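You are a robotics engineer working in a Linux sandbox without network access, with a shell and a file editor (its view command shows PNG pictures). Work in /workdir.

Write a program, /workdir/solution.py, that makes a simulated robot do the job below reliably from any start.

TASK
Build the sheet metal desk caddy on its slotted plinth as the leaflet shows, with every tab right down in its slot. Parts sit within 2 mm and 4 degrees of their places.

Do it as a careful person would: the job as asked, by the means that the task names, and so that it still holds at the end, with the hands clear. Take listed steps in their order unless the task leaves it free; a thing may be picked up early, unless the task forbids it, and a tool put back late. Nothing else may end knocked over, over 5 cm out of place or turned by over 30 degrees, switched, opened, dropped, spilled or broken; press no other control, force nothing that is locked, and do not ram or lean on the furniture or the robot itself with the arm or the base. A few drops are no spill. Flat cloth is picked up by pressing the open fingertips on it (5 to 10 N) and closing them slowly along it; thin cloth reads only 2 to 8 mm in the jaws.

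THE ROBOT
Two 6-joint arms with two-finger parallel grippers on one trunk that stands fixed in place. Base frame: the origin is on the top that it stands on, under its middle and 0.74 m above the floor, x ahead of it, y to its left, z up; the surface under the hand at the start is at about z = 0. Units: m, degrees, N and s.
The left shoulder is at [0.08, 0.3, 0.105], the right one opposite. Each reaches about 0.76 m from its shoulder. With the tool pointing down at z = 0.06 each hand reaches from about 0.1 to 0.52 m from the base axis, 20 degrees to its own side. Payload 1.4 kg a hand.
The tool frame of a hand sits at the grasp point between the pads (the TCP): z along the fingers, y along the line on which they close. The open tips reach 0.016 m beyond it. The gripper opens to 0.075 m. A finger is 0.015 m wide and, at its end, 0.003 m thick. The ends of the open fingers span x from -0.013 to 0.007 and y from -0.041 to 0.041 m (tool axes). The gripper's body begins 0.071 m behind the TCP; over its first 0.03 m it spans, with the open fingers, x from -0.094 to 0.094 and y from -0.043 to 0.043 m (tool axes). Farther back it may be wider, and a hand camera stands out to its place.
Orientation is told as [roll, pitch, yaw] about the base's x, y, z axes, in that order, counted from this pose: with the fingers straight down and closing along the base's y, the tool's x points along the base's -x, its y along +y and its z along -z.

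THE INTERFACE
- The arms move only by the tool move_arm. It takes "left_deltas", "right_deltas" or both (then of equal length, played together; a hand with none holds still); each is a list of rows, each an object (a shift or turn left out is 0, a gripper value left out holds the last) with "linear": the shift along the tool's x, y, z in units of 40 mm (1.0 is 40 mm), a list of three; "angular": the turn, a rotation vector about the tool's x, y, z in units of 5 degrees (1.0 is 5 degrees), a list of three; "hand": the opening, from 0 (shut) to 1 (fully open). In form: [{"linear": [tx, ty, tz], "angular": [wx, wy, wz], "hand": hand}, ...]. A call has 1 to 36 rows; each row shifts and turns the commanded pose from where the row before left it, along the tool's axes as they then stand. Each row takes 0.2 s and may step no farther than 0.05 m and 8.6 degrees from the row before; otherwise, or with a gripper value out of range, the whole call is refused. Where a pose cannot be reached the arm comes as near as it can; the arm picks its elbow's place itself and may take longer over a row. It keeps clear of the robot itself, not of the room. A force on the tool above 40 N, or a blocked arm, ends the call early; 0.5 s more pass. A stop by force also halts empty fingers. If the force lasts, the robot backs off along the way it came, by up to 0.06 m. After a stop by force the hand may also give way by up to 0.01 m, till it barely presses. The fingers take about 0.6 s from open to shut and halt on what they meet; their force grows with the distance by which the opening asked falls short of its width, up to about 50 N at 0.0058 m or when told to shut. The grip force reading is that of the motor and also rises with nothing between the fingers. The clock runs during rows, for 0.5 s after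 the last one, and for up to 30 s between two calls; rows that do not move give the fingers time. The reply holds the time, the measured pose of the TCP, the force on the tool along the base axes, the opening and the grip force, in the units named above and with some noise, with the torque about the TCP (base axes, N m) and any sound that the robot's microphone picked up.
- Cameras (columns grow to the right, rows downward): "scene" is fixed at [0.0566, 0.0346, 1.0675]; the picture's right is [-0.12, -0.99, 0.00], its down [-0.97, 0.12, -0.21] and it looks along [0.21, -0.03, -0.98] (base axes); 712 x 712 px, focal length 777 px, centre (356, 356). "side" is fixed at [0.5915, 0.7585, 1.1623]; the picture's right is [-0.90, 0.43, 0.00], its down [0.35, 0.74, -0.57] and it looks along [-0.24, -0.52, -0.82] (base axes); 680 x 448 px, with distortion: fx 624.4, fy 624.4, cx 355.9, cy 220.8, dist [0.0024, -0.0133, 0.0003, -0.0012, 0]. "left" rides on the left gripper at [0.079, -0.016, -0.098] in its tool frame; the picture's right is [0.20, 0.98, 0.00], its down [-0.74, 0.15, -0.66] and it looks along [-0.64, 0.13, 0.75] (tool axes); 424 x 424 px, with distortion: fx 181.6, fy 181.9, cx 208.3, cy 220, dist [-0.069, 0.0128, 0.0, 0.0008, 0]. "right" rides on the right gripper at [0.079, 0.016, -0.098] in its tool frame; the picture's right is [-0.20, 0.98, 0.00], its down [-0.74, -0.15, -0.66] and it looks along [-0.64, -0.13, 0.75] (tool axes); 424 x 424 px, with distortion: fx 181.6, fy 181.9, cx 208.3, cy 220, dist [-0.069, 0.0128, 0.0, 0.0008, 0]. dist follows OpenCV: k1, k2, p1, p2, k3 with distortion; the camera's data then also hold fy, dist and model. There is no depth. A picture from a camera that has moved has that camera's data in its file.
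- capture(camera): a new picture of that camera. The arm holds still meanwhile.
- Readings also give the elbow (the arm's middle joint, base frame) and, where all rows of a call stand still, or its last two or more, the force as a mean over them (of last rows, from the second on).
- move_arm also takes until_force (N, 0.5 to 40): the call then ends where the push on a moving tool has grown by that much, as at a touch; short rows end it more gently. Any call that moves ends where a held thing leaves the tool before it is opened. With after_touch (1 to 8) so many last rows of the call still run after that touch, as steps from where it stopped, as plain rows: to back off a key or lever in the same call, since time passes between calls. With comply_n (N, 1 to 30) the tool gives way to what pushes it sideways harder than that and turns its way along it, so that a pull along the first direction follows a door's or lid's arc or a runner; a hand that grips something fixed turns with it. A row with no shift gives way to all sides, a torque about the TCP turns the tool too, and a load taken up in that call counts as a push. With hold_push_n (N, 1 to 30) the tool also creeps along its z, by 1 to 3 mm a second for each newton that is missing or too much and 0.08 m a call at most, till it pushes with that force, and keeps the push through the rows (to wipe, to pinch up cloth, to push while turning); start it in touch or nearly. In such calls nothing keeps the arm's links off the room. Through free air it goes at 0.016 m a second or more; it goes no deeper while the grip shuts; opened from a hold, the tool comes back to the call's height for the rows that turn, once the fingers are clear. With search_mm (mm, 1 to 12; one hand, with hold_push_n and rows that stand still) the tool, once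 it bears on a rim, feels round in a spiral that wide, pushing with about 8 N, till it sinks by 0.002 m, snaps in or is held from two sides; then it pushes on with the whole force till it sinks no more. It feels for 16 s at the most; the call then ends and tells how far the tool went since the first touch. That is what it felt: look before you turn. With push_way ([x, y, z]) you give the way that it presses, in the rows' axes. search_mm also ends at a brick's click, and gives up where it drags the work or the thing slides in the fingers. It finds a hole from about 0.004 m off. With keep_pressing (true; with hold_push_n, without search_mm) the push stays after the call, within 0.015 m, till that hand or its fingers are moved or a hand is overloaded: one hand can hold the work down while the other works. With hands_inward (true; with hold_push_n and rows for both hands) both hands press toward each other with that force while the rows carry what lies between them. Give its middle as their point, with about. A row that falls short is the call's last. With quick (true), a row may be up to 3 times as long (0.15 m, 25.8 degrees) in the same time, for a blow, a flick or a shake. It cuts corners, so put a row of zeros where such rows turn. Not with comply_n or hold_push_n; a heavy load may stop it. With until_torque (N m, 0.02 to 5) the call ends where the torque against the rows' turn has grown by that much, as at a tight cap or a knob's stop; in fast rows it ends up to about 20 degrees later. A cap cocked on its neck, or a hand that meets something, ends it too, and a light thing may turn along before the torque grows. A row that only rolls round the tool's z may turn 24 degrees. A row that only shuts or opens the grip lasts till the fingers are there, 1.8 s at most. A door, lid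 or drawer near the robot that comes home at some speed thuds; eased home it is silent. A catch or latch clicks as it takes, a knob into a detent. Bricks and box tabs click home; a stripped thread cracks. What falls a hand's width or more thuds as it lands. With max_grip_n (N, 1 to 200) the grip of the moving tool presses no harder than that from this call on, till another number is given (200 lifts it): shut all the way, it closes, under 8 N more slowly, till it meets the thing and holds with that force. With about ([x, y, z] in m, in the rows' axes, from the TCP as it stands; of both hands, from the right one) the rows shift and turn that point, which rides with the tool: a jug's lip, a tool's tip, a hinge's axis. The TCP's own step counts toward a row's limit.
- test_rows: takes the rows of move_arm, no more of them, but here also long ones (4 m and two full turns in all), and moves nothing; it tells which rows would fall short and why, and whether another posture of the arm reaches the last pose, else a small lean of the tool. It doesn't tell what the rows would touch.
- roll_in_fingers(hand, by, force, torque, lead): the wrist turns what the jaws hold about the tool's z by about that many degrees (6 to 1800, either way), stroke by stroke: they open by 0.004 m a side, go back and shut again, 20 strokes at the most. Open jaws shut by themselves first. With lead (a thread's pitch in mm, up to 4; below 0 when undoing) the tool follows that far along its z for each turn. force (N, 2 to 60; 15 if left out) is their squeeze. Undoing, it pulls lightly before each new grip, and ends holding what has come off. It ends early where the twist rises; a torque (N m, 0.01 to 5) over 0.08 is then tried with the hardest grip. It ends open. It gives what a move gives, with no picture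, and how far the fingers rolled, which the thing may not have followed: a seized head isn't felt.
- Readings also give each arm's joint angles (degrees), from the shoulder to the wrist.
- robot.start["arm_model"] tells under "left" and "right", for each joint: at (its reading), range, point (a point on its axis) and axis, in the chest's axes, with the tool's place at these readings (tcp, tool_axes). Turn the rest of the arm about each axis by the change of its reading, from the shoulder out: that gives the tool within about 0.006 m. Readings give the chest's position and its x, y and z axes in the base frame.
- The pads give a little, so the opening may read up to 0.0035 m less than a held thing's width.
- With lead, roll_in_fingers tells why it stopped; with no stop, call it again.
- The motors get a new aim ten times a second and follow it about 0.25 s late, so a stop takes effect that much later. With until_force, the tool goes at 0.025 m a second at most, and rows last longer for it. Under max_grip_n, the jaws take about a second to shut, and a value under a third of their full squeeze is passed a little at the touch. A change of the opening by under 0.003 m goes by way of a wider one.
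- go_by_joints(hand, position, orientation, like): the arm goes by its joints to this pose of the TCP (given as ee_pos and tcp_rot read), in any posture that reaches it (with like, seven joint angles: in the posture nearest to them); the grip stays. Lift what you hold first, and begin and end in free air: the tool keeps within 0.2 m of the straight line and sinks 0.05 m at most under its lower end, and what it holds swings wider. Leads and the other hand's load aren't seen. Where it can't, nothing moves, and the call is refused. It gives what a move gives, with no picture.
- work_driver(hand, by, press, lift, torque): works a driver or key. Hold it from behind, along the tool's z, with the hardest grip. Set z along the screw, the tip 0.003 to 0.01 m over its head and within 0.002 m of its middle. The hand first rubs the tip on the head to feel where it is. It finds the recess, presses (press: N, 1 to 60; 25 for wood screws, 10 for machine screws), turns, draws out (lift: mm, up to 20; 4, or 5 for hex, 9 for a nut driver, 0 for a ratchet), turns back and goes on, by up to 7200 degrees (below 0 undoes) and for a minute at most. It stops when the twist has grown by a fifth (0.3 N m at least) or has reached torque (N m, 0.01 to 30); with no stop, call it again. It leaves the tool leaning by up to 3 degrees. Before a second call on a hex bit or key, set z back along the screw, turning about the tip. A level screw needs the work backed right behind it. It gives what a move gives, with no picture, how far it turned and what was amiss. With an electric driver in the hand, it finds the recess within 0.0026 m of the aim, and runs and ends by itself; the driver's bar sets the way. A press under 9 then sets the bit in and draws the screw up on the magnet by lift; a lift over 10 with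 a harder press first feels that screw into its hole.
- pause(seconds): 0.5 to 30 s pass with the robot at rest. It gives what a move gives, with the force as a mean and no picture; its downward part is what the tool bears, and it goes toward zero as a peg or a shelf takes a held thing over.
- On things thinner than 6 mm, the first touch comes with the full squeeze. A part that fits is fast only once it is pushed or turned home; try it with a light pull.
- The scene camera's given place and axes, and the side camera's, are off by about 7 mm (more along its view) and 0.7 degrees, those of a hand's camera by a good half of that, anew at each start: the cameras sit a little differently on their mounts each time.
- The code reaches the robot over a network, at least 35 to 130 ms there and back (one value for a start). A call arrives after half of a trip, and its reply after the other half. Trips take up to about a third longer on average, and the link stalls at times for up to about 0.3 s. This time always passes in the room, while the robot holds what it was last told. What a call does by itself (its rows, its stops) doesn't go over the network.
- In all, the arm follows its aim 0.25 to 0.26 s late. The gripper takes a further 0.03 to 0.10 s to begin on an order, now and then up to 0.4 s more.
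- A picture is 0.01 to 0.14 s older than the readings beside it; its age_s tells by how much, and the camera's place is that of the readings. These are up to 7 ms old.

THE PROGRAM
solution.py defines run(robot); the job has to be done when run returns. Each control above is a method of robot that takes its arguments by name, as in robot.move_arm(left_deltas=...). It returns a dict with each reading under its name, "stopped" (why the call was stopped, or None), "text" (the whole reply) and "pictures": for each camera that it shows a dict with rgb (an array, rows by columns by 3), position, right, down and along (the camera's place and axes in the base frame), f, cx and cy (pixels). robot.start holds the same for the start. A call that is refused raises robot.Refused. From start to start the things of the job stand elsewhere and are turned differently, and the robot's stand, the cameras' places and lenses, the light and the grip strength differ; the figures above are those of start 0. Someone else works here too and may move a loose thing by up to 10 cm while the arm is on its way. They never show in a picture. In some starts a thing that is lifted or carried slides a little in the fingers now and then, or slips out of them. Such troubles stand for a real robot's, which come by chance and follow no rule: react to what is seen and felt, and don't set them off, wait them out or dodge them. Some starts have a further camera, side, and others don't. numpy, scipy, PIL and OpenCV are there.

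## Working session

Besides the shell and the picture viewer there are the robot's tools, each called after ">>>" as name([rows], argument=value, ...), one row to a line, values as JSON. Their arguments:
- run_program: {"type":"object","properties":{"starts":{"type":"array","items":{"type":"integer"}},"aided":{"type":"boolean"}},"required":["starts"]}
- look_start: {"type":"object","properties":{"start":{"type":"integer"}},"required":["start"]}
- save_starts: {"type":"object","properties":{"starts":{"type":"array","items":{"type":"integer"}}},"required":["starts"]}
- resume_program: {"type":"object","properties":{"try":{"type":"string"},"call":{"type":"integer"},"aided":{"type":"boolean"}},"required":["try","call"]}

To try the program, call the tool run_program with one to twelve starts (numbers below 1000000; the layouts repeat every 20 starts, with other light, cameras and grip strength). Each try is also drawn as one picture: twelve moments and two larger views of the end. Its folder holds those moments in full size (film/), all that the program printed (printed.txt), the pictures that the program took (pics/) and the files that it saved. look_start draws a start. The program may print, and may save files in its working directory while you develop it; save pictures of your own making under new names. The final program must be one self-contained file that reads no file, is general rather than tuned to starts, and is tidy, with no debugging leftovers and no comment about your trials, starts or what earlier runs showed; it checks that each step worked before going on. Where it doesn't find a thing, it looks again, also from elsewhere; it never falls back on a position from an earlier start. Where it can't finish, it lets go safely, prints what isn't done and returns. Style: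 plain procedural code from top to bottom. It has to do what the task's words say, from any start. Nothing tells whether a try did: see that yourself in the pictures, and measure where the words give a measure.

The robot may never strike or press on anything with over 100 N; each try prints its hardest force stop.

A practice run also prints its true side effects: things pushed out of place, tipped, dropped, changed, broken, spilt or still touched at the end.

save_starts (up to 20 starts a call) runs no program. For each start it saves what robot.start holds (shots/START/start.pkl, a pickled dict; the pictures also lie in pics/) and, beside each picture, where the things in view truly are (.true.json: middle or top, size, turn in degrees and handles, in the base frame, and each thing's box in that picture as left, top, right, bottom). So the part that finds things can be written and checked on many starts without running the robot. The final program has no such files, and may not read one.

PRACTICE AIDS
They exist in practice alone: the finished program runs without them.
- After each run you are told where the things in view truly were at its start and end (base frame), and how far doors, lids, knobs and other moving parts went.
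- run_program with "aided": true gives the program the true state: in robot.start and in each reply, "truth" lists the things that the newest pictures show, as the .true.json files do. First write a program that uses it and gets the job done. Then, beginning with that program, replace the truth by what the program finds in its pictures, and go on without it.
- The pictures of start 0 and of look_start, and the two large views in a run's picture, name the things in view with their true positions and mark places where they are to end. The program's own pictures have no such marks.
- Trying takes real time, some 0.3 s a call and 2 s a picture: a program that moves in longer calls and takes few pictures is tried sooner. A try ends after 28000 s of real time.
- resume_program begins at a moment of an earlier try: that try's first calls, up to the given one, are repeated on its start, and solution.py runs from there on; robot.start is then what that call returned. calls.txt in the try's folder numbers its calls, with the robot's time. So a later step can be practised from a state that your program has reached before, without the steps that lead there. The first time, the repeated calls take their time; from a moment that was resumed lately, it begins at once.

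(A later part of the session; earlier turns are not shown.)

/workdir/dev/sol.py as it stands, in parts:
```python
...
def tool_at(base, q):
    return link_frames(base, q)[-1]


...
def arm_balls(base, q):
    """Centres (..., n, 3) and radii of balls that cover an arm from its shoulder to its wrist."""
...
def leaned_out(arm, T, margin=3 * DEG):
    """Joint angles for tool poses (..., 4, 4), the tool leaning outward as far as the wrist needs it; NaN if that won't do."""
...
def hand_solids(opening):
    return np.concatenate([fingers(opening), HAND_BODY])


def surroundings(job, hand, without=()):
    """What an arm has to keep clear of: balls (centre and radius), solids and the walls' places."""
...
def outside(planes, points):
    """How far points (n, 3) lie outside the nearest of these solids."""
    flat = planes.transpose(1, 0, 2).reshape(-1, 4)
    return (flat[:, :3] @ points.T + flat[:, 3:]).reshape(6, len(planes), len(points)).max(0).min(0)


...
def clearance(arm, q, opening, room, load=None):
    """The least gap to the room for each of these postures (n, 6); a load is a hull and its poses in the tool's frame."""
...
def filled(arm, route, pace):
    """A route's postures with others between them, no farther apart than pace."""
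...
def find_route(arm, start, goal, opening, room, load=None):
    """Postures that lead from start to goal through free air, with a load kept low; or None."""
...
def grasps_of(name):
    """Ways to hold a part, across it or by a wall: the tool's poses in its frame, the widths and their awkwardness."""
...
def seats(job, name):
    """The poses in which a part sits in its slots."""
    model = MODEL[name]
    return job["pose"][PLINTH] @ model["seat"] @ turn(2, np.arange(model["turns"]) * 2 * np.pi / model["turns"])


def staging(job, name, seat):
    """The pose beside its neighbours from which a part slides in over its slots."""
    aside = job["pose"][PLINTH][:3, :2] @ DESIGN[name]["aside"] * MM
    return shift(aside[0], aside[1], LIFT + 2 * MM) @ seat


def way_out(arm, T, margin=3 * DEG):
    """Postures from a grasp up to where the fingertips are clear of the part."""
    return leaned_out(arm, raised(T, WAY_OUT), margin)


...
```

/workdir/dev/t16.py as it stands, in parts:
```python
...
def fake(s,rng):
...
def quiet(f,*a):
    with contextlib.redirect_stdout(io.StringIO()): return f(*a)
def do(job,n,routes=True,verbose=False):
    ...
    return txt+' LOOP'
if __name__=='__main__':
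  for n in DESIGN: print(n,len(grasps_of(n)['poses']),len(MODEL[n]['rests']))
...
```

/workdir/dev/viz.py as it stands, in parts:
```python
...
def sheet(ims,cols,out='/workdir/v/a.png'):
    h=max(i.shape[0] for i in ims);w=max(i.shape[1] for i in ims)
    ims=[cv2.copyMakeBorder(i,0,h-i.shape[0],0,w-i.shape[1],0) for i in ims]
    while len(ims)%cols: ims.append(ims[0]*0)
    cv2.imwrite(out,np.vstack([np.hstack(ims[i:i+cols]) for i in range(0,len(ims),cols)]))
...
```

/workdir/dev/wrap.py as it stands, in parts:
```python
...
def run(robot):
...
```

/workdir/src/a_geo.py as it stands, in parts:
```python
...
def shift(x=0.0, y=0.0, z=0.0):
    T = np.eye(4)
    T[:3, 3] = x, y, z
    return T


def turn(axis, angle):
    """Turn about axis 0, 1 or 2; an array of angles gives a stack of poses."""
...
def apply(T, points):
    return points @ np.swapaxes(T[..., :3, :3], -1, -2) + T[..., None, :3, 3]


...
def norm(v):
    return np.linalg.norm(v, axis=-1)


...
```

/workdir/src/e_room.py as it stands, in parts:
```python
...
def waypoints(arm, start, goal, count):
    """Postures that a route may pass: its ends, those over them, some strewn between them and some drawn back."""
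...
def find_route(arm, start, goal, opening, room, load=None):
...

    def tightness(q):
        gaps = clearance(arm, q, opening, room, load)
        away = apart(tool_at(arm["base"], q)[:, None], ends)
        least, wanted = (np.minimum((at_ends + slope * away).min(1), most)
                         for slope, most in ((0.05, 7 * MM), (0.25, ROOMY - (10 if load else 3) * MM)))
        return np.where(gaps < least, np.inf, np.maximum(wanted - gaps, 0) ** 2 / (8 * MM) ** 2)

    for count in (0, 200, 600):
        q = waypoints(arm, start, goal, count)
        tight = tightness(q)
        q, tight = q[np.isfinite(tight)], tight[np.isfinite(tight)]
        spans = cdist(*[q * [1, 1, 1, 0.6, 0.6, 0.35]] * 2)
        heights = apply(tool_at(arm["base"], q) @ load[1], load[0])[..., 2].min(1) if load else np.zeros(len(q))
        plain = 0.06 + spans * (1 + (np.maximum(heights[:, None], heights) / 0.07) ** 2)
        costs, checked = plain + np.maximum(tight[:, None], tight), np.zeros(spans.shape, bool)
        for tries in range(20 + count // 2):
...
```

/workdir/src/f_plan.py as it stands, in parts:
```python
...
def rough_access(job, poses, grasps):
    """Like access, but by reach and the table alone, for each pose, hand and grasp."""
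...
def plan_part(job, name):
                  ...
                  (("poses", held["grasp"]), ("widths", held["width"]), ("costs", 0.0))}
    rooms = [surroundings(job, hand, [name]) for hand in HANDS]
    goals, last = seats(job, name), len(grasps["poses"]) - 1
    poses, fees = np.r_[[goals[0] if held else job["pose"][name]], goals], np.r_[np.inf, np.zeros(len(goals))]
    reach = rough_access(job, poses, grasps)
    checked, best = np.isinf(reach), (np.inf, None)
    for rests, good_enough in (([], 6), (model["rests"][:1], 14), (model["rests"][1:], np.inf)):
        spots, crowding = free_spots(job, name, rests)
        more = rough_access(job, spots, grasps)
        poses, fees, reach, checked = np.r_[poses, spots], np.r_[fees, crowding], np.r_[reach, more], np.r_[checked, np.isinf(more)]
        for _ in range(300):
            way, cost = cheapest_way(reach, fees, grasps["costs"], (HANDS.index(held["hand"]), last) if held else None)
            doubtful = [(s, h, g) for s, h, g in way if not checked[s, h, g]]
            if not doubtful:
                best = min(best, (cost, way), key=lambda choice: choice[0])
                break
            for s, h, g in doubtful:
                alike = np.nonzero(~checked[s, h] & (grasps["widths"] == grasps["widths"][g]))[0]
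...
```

```bash
cd /workdir; export OMP_NUM_THREADS=1 OPENBLAS_NUM_THREADS=1; (python dev/t16.py 2 11 > /tmp/p1.txt 2>&1 & python dev/t16.py 11 20 > /tmp/p2.txt 2>&1; wait); tail -n +8 /tmp/p1.txt; tail -n +8 /tmp/p2.txt
```

```text
2  lw0 c1.5 h41/3(0,0) | rw0 c1.4 h37/1(1,0) | ra0 c1.3 h41/2(3,0) | la15 c1.0 h47/1(3,0) | ra-15 c1.9 B1.1 h96/8(2,2) | lw-23 c2.1 h49/4(3,1) | ra0 c1.7 h41/4(2,1)
3  lw-23 c1.6 h60/5(0,1) | rw15 c1.8 h47/6(1,1) | ra-7 c1.2 h41/3(2,0) | ra15 c1.2 h55/6(3,2) | ra7 c0.7 h35/1(2,0) | rw0 c2.0!1(3,24) | ra-23 c1.2 h42/3(1,0)
4  lw-7 c1.1 h52/3(0,1) | rw-23 c1.3 h73/5(0,2) | ra-7 c0.7 h52/1(1,0) | ra-38 c1.4 h65/5(3,1) | ra7 c0.7 h42/2(2,0) | rw-23 c1.8 h41/3(5,0) | ra-23 c1.1 h49/4(2,1)
5  rw-7 c1.4 h38/2(0,0) | rw-23 c1.4 h35/5(0,1) | ra-7 c0.6 h86/8(1,1) | ra-23 c1.5 h68/2(2,0) | ra-15 c2.0 h128/10(3,10) | lw-30 c2.4 h66/3(2,1) | rw0 c1.7 h132/12(1,3)
6  lw-7 c1.0 h41/3(0,0) | rw0 c5.6 h27/1(8,0) rw-23 c1.4 h49/4(0,0) | ra-15 c0.7 h51/2(1,0) | la-7 c1.7 B1.1 h49/4(2,1) | ra7 c0.7 h42/3(1,0) | lw0 c2.1 h67/13(2,15) | ra-23 c1.1 h49/4(1,1)
7  lw-7 c1.1 h40/3(0,0) | rw-23 c1.3 h88/8(0,2) | ra-7 c1.4 h35/2(1,0) | ra-7 c1.8 B1.1 h50/4(2,1) | ra-7 c1.6 B1.1 h41/3(2,0) | lw-15 c2.4 h50/4(2,1) | ra23 c1.6 h69/5(2,1)
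8  lw-15 c1.6 h42/3(0,0) | rw-23 c1.5 h69/8(0,1) | ra-15 c0.7 h33/2(1,0) | ra15 c0.7 h49/6(1,1) | ra7 c0.6 h49/4(2,1) | rw-23 c1.8 h49/5(2,1) | rw-15 c1.4 h47/4(1,0)
9  lw-7 c1.7 h42/4(0,0) | rw-23 c1.4 h145/16(0,12) | ra-15 c0.7 h43/3(1,1) | la-23 c1.5 h58/4(1,1) | ra7 c0.6 h58/8(1,2) | lw-23 c1.8 h37/3(2,0) | ra0 c1.1 h110/8(1,8)
10  rw-23 c1.3 h41/3(0,0) | rw-23 c1.5 h64/6(0,1) | la-23 c0.7 h54/3(1,0) | la-38 c1.3 h43/2(1,0) | ra-7 c1.5 B1.1 h60/7(1,3) | lw-23 c1.7 h40/2(2,0) | ra-7 c1.6 h105/8(1,1)
11  lw7 c1.6 h94/9(0,8) | rw-23 c1.5 h59/6(0,1) | ra-15 c1.5 h57/4(3,1) | la-7 c1.5 B1.1 h40/2(2,0) | ra-7 c1.6 B1.1 h41/4(4,1) | lw0 c2.0!1(4,22) | ra-23 c1.2 h42/2(1,0)
12  lw-7 c1.0 h42/5(0,1) | rw0 c1.4 h40/2(1,0) | ra0 c1.2 h31/2(3,1) | la0 c1.4 B1.1 h36/2(3,0) | la-38 c1.5 h45/5(3,1) | lw-23 c1.9 h54/4(4,1) | ra7 c1.0 h60/5(2,1)
13  rw-7 c1.1 h41/3(0,0) | rw-23 c1.3 h62/6(0,5) | ra-7 c0.7 h44/1(1,0) | ra-38 c1.5 h74/6(1,1) | ra7 c0.7 h41/2(1,0) | la0 c5.2 h24/1(22,0) rw-23 c1.7 h50/6(2,1) | rw-15 c2.1 h51/4(1,1)
14  rw-7 c1.5 h45/2(0,0) | rw0 c1.7 h44/4(0,0) | la-23 c0.7 h41/3(2,0) | la-38 c1.3 h42/3(1,0) | ra7 c1.0!1(2,10) | lw-15 c2.3 h154/12(5,15) | ra15 c1.7 h79/5(2,1)
15  lw-7 c1.0 h41/2(0,0) | rw0 c5.5 h20/1(18,0) rw-23 c1.4 h65/5(0,1) | ra23 c0.7 h40/1(2,0) | ra-38 c1.4 h48/5(2,1) | ra7 c0.7 h42/3(1,0) | la15 c5.7 h36/4(14,1) rw-23 c1.8 h88/5(3,2) | rw-15 c1.5 h42/3(1,0)
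16  lw-30 c1.9 h62/1(0,0) | rw-23 c1.3 h55/4(0,0) | ra-15 c1.4 h50/4(1,0) | la15 c0.9 h51/6(1,1) | la15 c0.8 h44/4(2,0) | lw-45 c4.2 h39/5(1,0) | rw0 c1.2 h48/7(1,1)
17  lw-30 c1.6 h54/4(0,0) | rw0 c1.4 h44/3(1,0) | la-30 c0.8 h47/3(1,0) | la-38 c1.3 h41/2(1,0) | ra7 c0.8 h42/6(1,1) | lw-23 c1.8 h40/2(3,0) | ra0 c1.0 h67/4(1,1)
18  lw0 c5.5 h21/2(6,0) rw-15 c1.1 h57/5(0,1) | rw0 c1.4 h58/5(0,1) | ra0 c1.2 h42/5(2,1) | la15 c1.3 h37/2(3,0) | ra7 c0.8 h70/8(1,1) | rw-7 c2.3 h41/5(2,1) | rw-15 c2.4 h86/7(1,2)
19  lw-7 c1.2 h57/5(0,0) | rw0 c5.6 h21/1(11,0) rw-23 c1.5 h113/12(0,12) | ra-23 c0.7 h43/2(1,0) | la15 c1.2 h61/7(2,2) | ra-38 c1.2 h42/3(2,0) | lw-15 c1.9 h59/4(3,1) | ra-23 c1.2 h47/3(1,1)
```

```bash
cd /workdir; cat > dev/t24.py <<'E'
from t16 import *
def top(job,items,S=800):
    im=np.full((int(.9*S),int(1.3*S),3),255,np.uint8)
    f=lambda p:np.c_[(.65-p[:,1])*S,(.75-p[:,0])*S].astype(np.int32)
    def poly(c,col,th=1): cv2.polylines(im,[cv2.convexHull(f(c))],True,col,th,cv2.LINE_AA)
    for c in FITTINGS: poly(c,(150,150,150))
    for c in apply(job['leaflet'],LEAFLET): poly(c,(0,150,150))
    for n,T in job['pose'].items():
        poly(apply(T,MODEL[n]['hull']),(0,0,0),2);cv2.putText(im,n[:7],tuple(map(int,f(T[None,:3,3])[0])),0,.35,(0,0,200))
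    for arm,qs,op,load in items:
        for i,q in enumerate(qs):
            T=tool_at(arm['base'],q)
            if i in (0,len(qs)-1):
                for c in apply(T,hand_solids(op)): poly(c,(255,0,0) if i==0 else (0,160,0))
                cv2.polylines(im,[f(arm_balls(arm['base'],q)[0])],False,(255,0,0) if i==0 else (0,160,0),2)
            if load: poly(apply(T@load[1],load[0]),(255,0,255))
    return im
if __name__=='__main__':
  ims=[]
  for a in sys.argv[1:]:
    s,k=map(int,a.split(':'));job=fake(s,np.random.default_rng(s));names=list(DESIGN)
    for n in names[:k]: job['pose'][n]=seats(job,n)[0];job['placed'].append(n)
    n=names[k];p=quiet(plan_part,job,n);arm=job[p['hand']];G=p['grasp'];room=surroundings(job,p['hand'],[n])
    a=way_out(arm,job['pose'][n]@G)[2];b=leaned_out(arm,staging(job,n,p['pose'])@G) if p['seat'] else way_out(arm,p['pose']@G)[2]
    load=(MODEL[n]['hull'],inv(G))
    t0=time.time();r=find_route(arm,a,b,p['width'],room,load)
    print(s,n,np.degrees([a,b]).round(),clearance(arm,np.array([a,b]),p['width'],room,load)/MM,r is not None and len(r),time.time()-t0)
    ims.append(top(job,[(arm,[a,b] if r is None else filled(arm,[a,*r],.04),p['width'],load)],560))
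  sheet(ims,2)
E
export OMP_NUM_THREADS=1 OPENBLAS_NUM_THREADS=1; python dev/t24.py 3:5 11:5 14:4 9:1 5:4 6:5
```

```text
3 clip well [[ 49.  58. -55.  87.   0.  15.]
 [ 15.  14.  14.  63.   0.  26.]] [20. 13.] False 14.887330770492554
11 clip well [[-23.   7.  24.  59.  -0. -41.]
 [-57.  34. -16.  72.  -0. -31.]] [20. 13.] False 15.123911380767822
14 short pen tube [[126. -15.  41.  70.  -4. -29.]
 [ 70.  21.   1.  76.  -3. -20.]] [-2.739 13.   ] False 8.363499641418457
9 note pocket [[ -8.   7.  19.  44. -11.  29.]
 [ 51.  23.  -4.  61. -20.  62.]] [20. 13.] 16 12.243124961853027
5 short pen tube [[ 40. -35.  49.  66.  12. -51.]
 [ 87. -25.  42.  72. -15.  86.]] [11.57   2.958] 10 8.710785388946533
6 clip well [[ 10.  38. -19.  71.   0.  57.]
 [-63.  41. -27.  76.  -0.  -3.]] [20. 13.] 13 13.242706775665283
```

View /workdir/v/a.png

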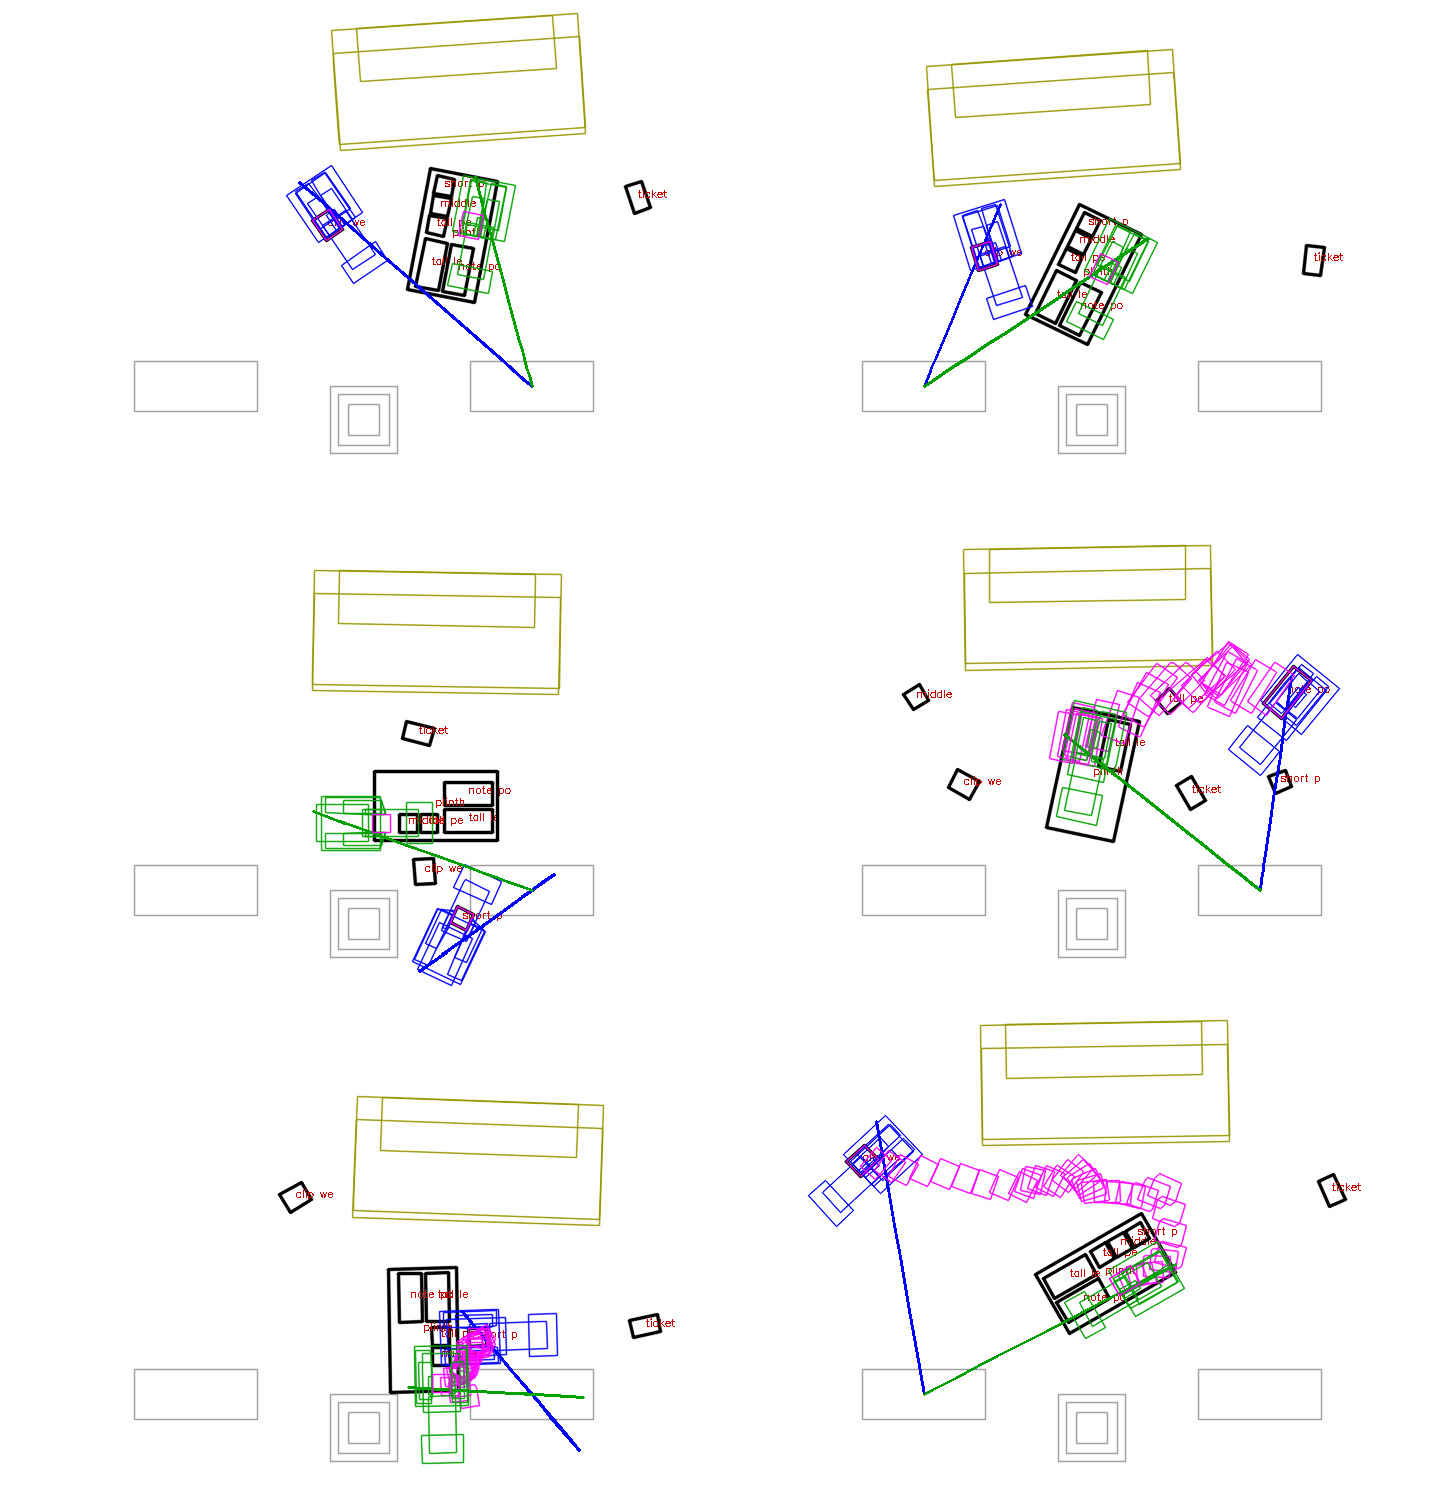

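```bash
cd /workdir; python - <<'E'
s=open('/workdir/src/e_room.py').read()
a=s.index('    for count in (0, 200, 600):')
s=s[:a]+'''    for count in (0, 200, 500):
        q = waypoints(arm, start, goal, count)
        tight = tightness(q)
        q, tight = q[np.isfinite(tight)], tight[np.isfinite(tight)]
        T = tool_at(arm["base"], q)
        spans, squares = cdist(*[q * [1, 1, 1, 0.6, 0.6, 0.35]] * 2), cdist(T[:, :3, 3], T[:, :3, 3]) ** 2 + 1e-9
        heights = apply(T @ load[1], load[0])[..., 2].min(1) if load else np.zeros(len(q))
        plain = 0.1 + spans * (1 + np.maximum(heights[:, None], heights) / 0.07)
        costs, checked, doubt = plain + np.maximum(tight[:, None], tight), np.zeros(spans.shape, bool), 0 * spans
        for _ in range(20 + count // 3):
            total, before = dijkstra(costs + doubt * ~checked, indices=1, return_predecessors=True)
            if not np.isfinite(total[0]) or (count == 0 and total[0] > 1.3 * plain[0, 1] + 0.4):
                break
            route = [0]
            while route[-1] != 1:
                route.append(before[route[-1]])
            legs = [(a, b) for a, b in zip(route, route[1:]) if not checked[a, b]]
            if not legs:
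                return q[route[1:]]
            for a, b in legs:
                path = filled(arm, q[[a, b]], 0.012)
                tight = tightness(path)
                checked[a, b] = checked[b, a] = True
                costs[a, b] = costs[b, a] = plain[a, b] + tight.max()
                # Other legs that pass near its worst place are likely to be as bad.
                worst = tool_at(arm["base"], np.median(path[tight == tight.max()], 0))[:3, 3]
                off = norm(T[:, :3, 3] - worst) ** 2
                share = np.clip((off[:, None] - off + squares) / (2 * squares), 0, 1)
                passing = off[:, None] + share * (off - off[:, None] - (1 - share) * squares)
                doubt += 0.4 * min(tight.max(), 1) * (np.exp(-passing / 0.035 ** 2) + 0.02 * spans ** 2)
    return None


'''
open('/workdir/src/e_room.py','w').write(s)
E
export OMP_NUM_THREADS=1 OPENBLAS_NUM_THREADS=1; python dev/t24.py 3:5 11:5 14:4 9:1 5:4 6:5
```

```text
3 clip well [[ 49.  58. -55.  87.   0.  15.]
 [ 15.  14.  14.  63.   0.  26.]] [20. 13.] 5 0.8047752380371094
11 clip well [[-23.   7.  24.  59.  -0. -41.]
 [-57.  34. -16.  72.  -0. -31.]] [20. 13.] 4 0.815396785736084
14 short pen tube [[126. -15.  41.  70.  -4. -29.]
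 [ 70.  21.   1.  76.  -3. -20.]] [-2.739 13.   ] 7 1.6634681224822998
9 note pocket [[ -8.   7.  19.  44. -11.  29.]
 [ 51.  23.  -4.  61. -20.  62.]] [20. 13.] 7 1.0296032428741455
5 short pen tube [[ 40. -35.  49.  66.  12. -51.]
 [ 87. -25.  42.  72. -15.  86.]] [11.57   2.958] 6 0.8704378604888916
6 clip well [[ 10.  38. -19.  71.   0.  57.]
 [-63.  41. -27.  76.  -0.  -3.]] [20. 13.] 5 1.0940361022949219
```

```bash
cd /workdir; cat > /tmp/prof.py <<'E'
import sys;sys.path.insert(0,'/workdir/dev')
from t16 import *
import cProfile,pstats
job=fake(13,np.random.default_rng(13));names=list(DESIGN)
for n in names: grasps_of(n)
def f():
    for n in names:
        print(do(job,n,verbose=True));job['pose'][n]=seats(job,n)[0];job['placed'].append(n)
cProfile.run('f()','/tmp/prof');pstats.Stats('/tmp/prof').sort_stats('cumtime').print_stats(22)
E
export OMP_NUM_THREADS=1 OPENBLAS_NUM_THREADS=1; python /tmp/prof.py | cut -c1-150
```

```text
DEV stage 2 1 1.0987996350394353
 rw-7 c1.1 h32/2(0,0)
DEV stage 2 2 1.3461996936798095
 rw-23 c1.3 h72/2(0,0)
DEV stage 5 10 0.7146820293532478
 ra-7 c0.7 h44/1(1,0)
DEV stage 5 10 1.4991868999269276
 ra-38 c1.5 h87/6(1,1)
DEV stage 5 9 0.6532524095641242
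 ra7 c0.7 h31/2(1,0)
DEV stage 3 7 inf
DEV stage 195 198 5.169869899749756
DEV stage 3 9 1.745922043323517
 la0 c5.2 h24/1(21,0) rw-23 c1.7 h58/4(2,1)
DEV stage 2 2 2.1480711192554898
 rw-15 c2.1 h33/2(1,0)
Mon Dec 21 19:44:05 2026    /tmp/prof

         1628102 function calls (1627880 primitive calls) in 30.988 seconds

   Ordered by: cumulative time
   List reduced from 303 to 22 due to restriction <22>

   ncalls  tottime  percall  cumtime  percall filename:lineno(function)
        1    0.000    0.000   30.988   30.988 {built-in method builtins.exec}
        1    0.000    0.000   30.988   30.988 <string>:1(<module>)
        1    0.000    0.000   30.988   30.988 /tmp/prof.py:6(f)
        7    0.003    0.000   30.987    4.427 /workdir/dev/t16.py:22(do)
        8    0.053    0.007   27.818    3.477 /workdir/dev/sol.py:1071(plan_part)
      451    0.200    0.000   26.129    0.058 /workdir/dev/sol.py:1010(access)
     1471    1.238    0.001   24.543    0.017 /workdir/dev/sol.py:832(clearance)
     4104    3.980    0.001   13.740    0.003 /workdir/dev/sol.py:815(ball_gaps)
     5584    8.048    0.001   10.465    0.002 /workdir/dev/sol.py:809(outside)
    85271    5.577    0.000    5.577    0.000 {method 'reduce' of 'numpy.ufunc' objects}
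    23349    0.056    0.000    3.425    0.000 {method 'max' of 'numpy.ndarray' objects}
       16    0.210    0.013    3.066    0.192 /workdir/dev/sol.py:888(find_route)
      174    0.011    0.000    2.175    0.012 /workdir/dev/sol.py:893(tightness)
     4836    0.540    0.000    2.130    0.000 /workdir/dev/sol.py:92(planes_of)
     3523    0.448    0.000    1.905    0.001 /workdir/dev/sol.py:826(within)
    21652    0.057    0.000    1.806    0.000 {method 'min' of 'numpy.ndarray' objects}
      691    0.084    0.000    1.789    0.003 /workdir/dev/sol.py:1001(blindness)
     1533    1.624    0.001    1.624    0.001 {built-in method scipy.spatial._distance_pybind.cdist_euclidean}
      599    0.276    0.000    1.333    0.002 /workdir/dev/sol.py:760(leaned_out)
```

```bash
cd /workdir; python - <<'E'
s=open('/workdir/src/f_plan.py').read()
s=s.replace("        more = rough_access(job, spots, grasps)\n","        more = rough_access(job, spots, grasps) + 0.7\n")
open('/workdir/src/f_plan.py','w').write(s)
E
cat > dev/t25.py <<'E'
# fallen-part stress test: python t25.py A B
from t24 import *
def case(i):
    rng=np.random.default_rng(i);s=i%20;job=fake(s,rng);names=list(DESIGN);k=rng.integers(7);n=names[k]
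    for m in names[:k]: job['pose'][m]=seats(job,m)[0];job['placed'].append(m)
    M=MODEL[n];a,b=job['pose'][n][:3,3],seats(job,n)[0][:3,3]
    good=[r for r in M['rests']]
    while True:
        r=rng.integers(len(good));p=a+(b-a)*rng.random()+rng.normal(0,.03,3)
        T=shift(p[0],p[1],0)@turn(2,rng.uniform(0,7))@good[r]
        room=surroundings(job,'left',[n]);c=apply(T,M['cloud'])
        if (cdist(c,room['balls'][:,:3])-room['balls'][:,3]).min()>0 and outside(room['planes'],c).min()>0: break
    job['pose'][n]=T
    return job,n,r
if __name__=='__main__':
  for n in DESIGN: print(n,[(r[2,:3].round(2).tolist()) for r in MODEL[n]['rests']])
  for i in range(int(sys.argv[1]),int(sys.argv[2])):
    job,n,r=case(i);T=job['pose'][n]
    print(i,n,'up',T[2,:3].round(1),'at',T[:2,3].round(2),do(job,n,routes=False),flush=True)
E
export OMP_NUM_THREADS=1 OPENBLAS_NUM_THREADS=1; (timeout 550 python dev/t25.py 0 30 > /tmp/p1.txt 2>&1 & timeout 550 python dev/t25.py 30 60 > /tmp/p2.txt 2>&1; wait); cat /tmp/p1.txt; tail -n +8 /tmp/p2.txt
```

```text
tall letter pocket [[0.0, 0.0, 1.0], [0.0, 1.0, 0.0], [-1.0, 0.0, 0.0], [-0.0, -1.0, 0.0], [1.0, 0.0, 0.0], [-0.0, 0.0, -1.0]]
note pocket [[0.0, 0.0, 1.0], [0.0, 1.0, 0.0], [-1.0, 0.0, 0.0], [-0.0, -1.0, 0.0], [1.0, 0.0, 0.0], [-0.0, 0.0, -1.0]]
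tall pen tube [[0.0, 0.0, 1.0], [1.0, 0.0, 0.0], [-0.0, 0.0, -1.0]]
middle pen tube [[0.0, 0.0, 1.0], [1.0, 0.0, 0.0], [-0.0, 0.0, -1.0]]
short pen tube [[0.0, 0.0, 1.0], [1.0, 0.0, 0.0], [-0.0, 0.0, -1.0]]
clip well [[0.0, 0.0, 1.0], [-0.0, -0.54, 0.84], [-0.0, -1.0, 0.0], [-1.0, 0.0, 0.0], [-0.0, 0.0, -1.0]]
ticket pocket [[0.0, 0.0, 1.0], [0.0, 1.0, 0.0], [-0.94, -0.34, -0.0], [-1.0, 0.0, 0.0], [-0.0, -1.0, 0.0], [1.0, 0.0, 0.0], [0.94, -0.34, -0.0], [-0.0, 0.0, -1.0]]
0 tall pen tube up [-0.  0. -1.] at [ 0.25 -0.25]  ra-180 c14.2(4,0) la105 c10.1(2,0) la53 c3.7(1,0)
1 clip well up [-0.  0. -1.] at [0.45 0.12]  la165 c18.6(10,0) la135 c13.8(8,0) ra45 c7.5(6,0) rw0 c2.1(1,0)
2 clip well up [ 0.  -0.5  0.8] at [0.38 0.2 ]  la-15 c5.7(5,0) rw0 c1.9(4,0)
3 tall pen tube up [0. 0. 1.] at [ 0.36 -0.31]  ra-7 c1.2(1,0)
4 ticket pocket up [-1.  0.  0.] at [ 0.21 -0.02]  NONE(2)
5 note pocket up [ 0. -1.  0.] at [ 0.22 -0.36]  rw90 c9.9(5,0) lw-60 c3.0(0,0)
6 short pen tube up [1. 0. 0.] at [ 0.36 -0.23]  ra-90 c8.3(2,0) ra-53 c2.4(1,0)
7 clip well up [ 0.  -0.5  0.8] at [0.39 0.05]  la-7 c5.6(4,0) rw0 c1.9(3,0)
8 note pocket up [0. 1. 0.] at [ 0.32 -0.35]  NONE(1)
9 short pen tube up [-0.  0. -1.] at [ 0.19 -0.09]  ra135 c13.3(4,0) la45 c6.2(2,0) la7 c1.1(1,0)
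10 clip well up [-1.  0.  0.] at [0.38 0.13]  la-45 c7.2(3,0) lw-23 c1.7(1,0)
11 middle pen tube up [1. 0. 0.] at [0.3  0.15]  la-90 c12.5(5,0) la45 c6.7(2,0) la-7 c1.5 B1.1(2,0)
12 middle pen tube up [0. 0. 1.] at [0.42 0.12]  la15 c0.7(1,0)
13 ticket pocket up [0. 0. 1.] at [ 0.35 -0.42]  rw0 c2.0(1,0)
14 tall letter pocket up [-0.  0. -1.] at [0.22 0.03]  lw135 c14.0(16,0) rw38 c6.9(1,0) rw-15 c1.1(0,0)
15 ticket pocket up [-0.  0. -1.] at [ 0.29 -0.12]  ra135 c9.1(4,0) rw-53 c2.4(1,0)
16 note pocket up [0. 0. 1.] at [ 0.25 -0.02]  rw0 c1.4(0,0)
17 short pen tube up [-0.  0. -1.] at [ 0.31 -0.48]  ra-135 c8.0(1,0) la-60 c1.9(0,0)
18 short pen tube up [1. 0. 0.] at [ 0.22 -0.27]  ra-90 c7.8(2,0) la45 c2.0(1,0)
19 clip well up [ 0.  -0.5  0.8] at [0.27 0.19]  lw-30 c2.5(3,0)
20 short pen tube up [0. 0. 1.] at [ 0.38 -0.33]  ra7 c0.7(2,0)
21 middle pen tube up [-0.  0. -1.] at [0.42 0.16]  ra135 c9.4(8,0) la45 c2.3(1,0)
22 tall pen tube up [1. 0. 0.] at [ 0.42 -0.25]  ra-45 c4.6(0,0)
23 middle pen tube up [0. 0. 1.] at [ 0.3  -0.03]  ra0 c1.4 B1.1(2,0)
24 note pocket up [-0.  0. -1.] at [ 0.45 -0.25]  rw-180 c15.5(20,0) lw135 c10.1(5,0) lw-53 c3.1(0,0)
25 tall pen tube up [1. 0. 0.] at [ 0.21 -0.35]  ra-60 c2.9(0,0)
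26 tall letter pocket up [-0.  0. -1.] at [0.27 0.12]  rw135 c9.8(10,0) rw-45 c2.6(0,0)
27 tall pen tube up [0. 0. 1.] at [ 0.35 -0.18]  ra-7 c1.4(2,0)
28 short pen tube up [-0.  0. -1.] at [ 0.4  -0.35]  ra-180 c13.3(3,0) ra-135 c8.8(3,0) ra-53 c2.4(0,0)
29 clip well up [0. 0. 1.] at [0.27 0.09]  lw-23 c1.8(5,0)
30 clip well up [-0.  0. -1.] at [0.45 0.09]  la165 c17.6(9,0) la135 c12.9(7,0) ra38 c6.6(4,0) lw-23 c1.8(3,0)
31 tall letter pocket up [-1.  0.  0.] at [0.32 0.21]  NONE(1)
32 middle pen tube up [-0.  0. -1.] at [0.43 0.11]  la-180 c13.3(3,0) la-135 c8.8(2,0) la-53 c2.5(0,0)
33 tall letter pocket up [0. 0. 1.] at [0.36 0.  ]  rw-7 c1.5(0,0)
34 tall pen tube up [-0.  0. -1.] at [ 0.3  -0.01]  la120 c7.9(2,0) la-75 c1.8(0,0)
35 clip well up [ 0.  -0.5  0.8] at [0.15 0.2 ]  la-15 c5.6(5,0) rw-23 c1.8(3,0)
36 tall letter pocket up [0. 1. 0.] at [ 0.16 -0.08]  NONE(1)
37 ticket pocket up [0. 1. 0.] at [ 0.33 -0.33]  ra45 c6.2(2,0) la7 c1.1(2,0)
38 tall pen tube up [1. 0. 0.] at [ 0.41 -0.36]  ra53 c4.1(0,0)
39 tall pen tube up [1. 0. 0.] at [ 0.21 -0.16]  ra-75 c1.7(0,0)
40 note pocket up [0. 0. 1.] at [ 0.48 -0.26]  rw-7 c1.5(1,0)
41 tall pen tube up [-0.  0. -1.] at [ 0.36 -0.24]  ra-135 c8.1(1,0) la-53 c2.1(0,0)
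42 clip well up [-1.  0.  0.] at [0.35 0.19]  la90 c12.4(8,0) ra38 c6.7(5,0) rw0 c1.9(2,0)
43 note pocket up [0. 1. 0.] at [ 0.3  -0.24]  NONE(1)
44 tall pen tube up [1. 0. 0.] at [ 0.22 -0.34]  ra-60 c2.2(0,0)
45 tall letter pocket up [-1.  0.  0.] at [ 0.32 -0.  ]  NONE(1)
46 clip well up [0. 0. 1.] at [0.46 0.41]  lw0 c2.0(2,0)
47 ticket pocket up [0. 1. 0.] at [ 0.23 -0.16]  ra-53 c6.3(1,0) ra7 c1.2(1,0)
48 tall pen tube up [-0.  0. -1.] at [ 0.4  -0.44]  ra-180 c13.0(1,0) la135 c8.3(1,0) ra45 c1.8(0,0)
49 tall letter pocket up [ 0. -1.  0.] at [0.39 0.11]  lw45 c7.5(1,0) lw-15 c1.1(0,0)
50 note pocket up [0. 1. 0.] at [ 0.25 -0.3 ]  NONE(1)
51 tall letter pocket up [1. 0. 0.] at [0.31 0.25]  NONE(1)
52 note pocket up [1. 0. 0.] at [ 0.28 -0.29]  NONE(1)
53 note pocket up [-0.  0. -1.] at [ 0.38 -0.39]  rw135 c9.8(4,0) rw-45 c2.6(0,0)
54 clip well up [0. 0. 1.] at [ 0.11 -0.11]  rw0 c2.0(5,0)
55 tall letter pocket up [0. 0. 1.] at [0.32 0.31]  lw-7 c1.4(0,0)
56 short pen tube up [-0.  0. -1.] at [0.37 0.06]  la-180 c12.9(3,0) la-135 c8.4(2,0) la-53 c2.4(0,0)
57 middle pen tube up [0. 0. 1.] at [0.27 0.09]  ra15 c0.9(2,0)
58 ticket pocket up [0. 0. 1.] at [ 0.22 -0.18]  rw-15 c2.3(2,0)
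59 ticket pocket up [0. 0. 1.] at [0.2  0.04]  ra7 c1.1(2,0)
```

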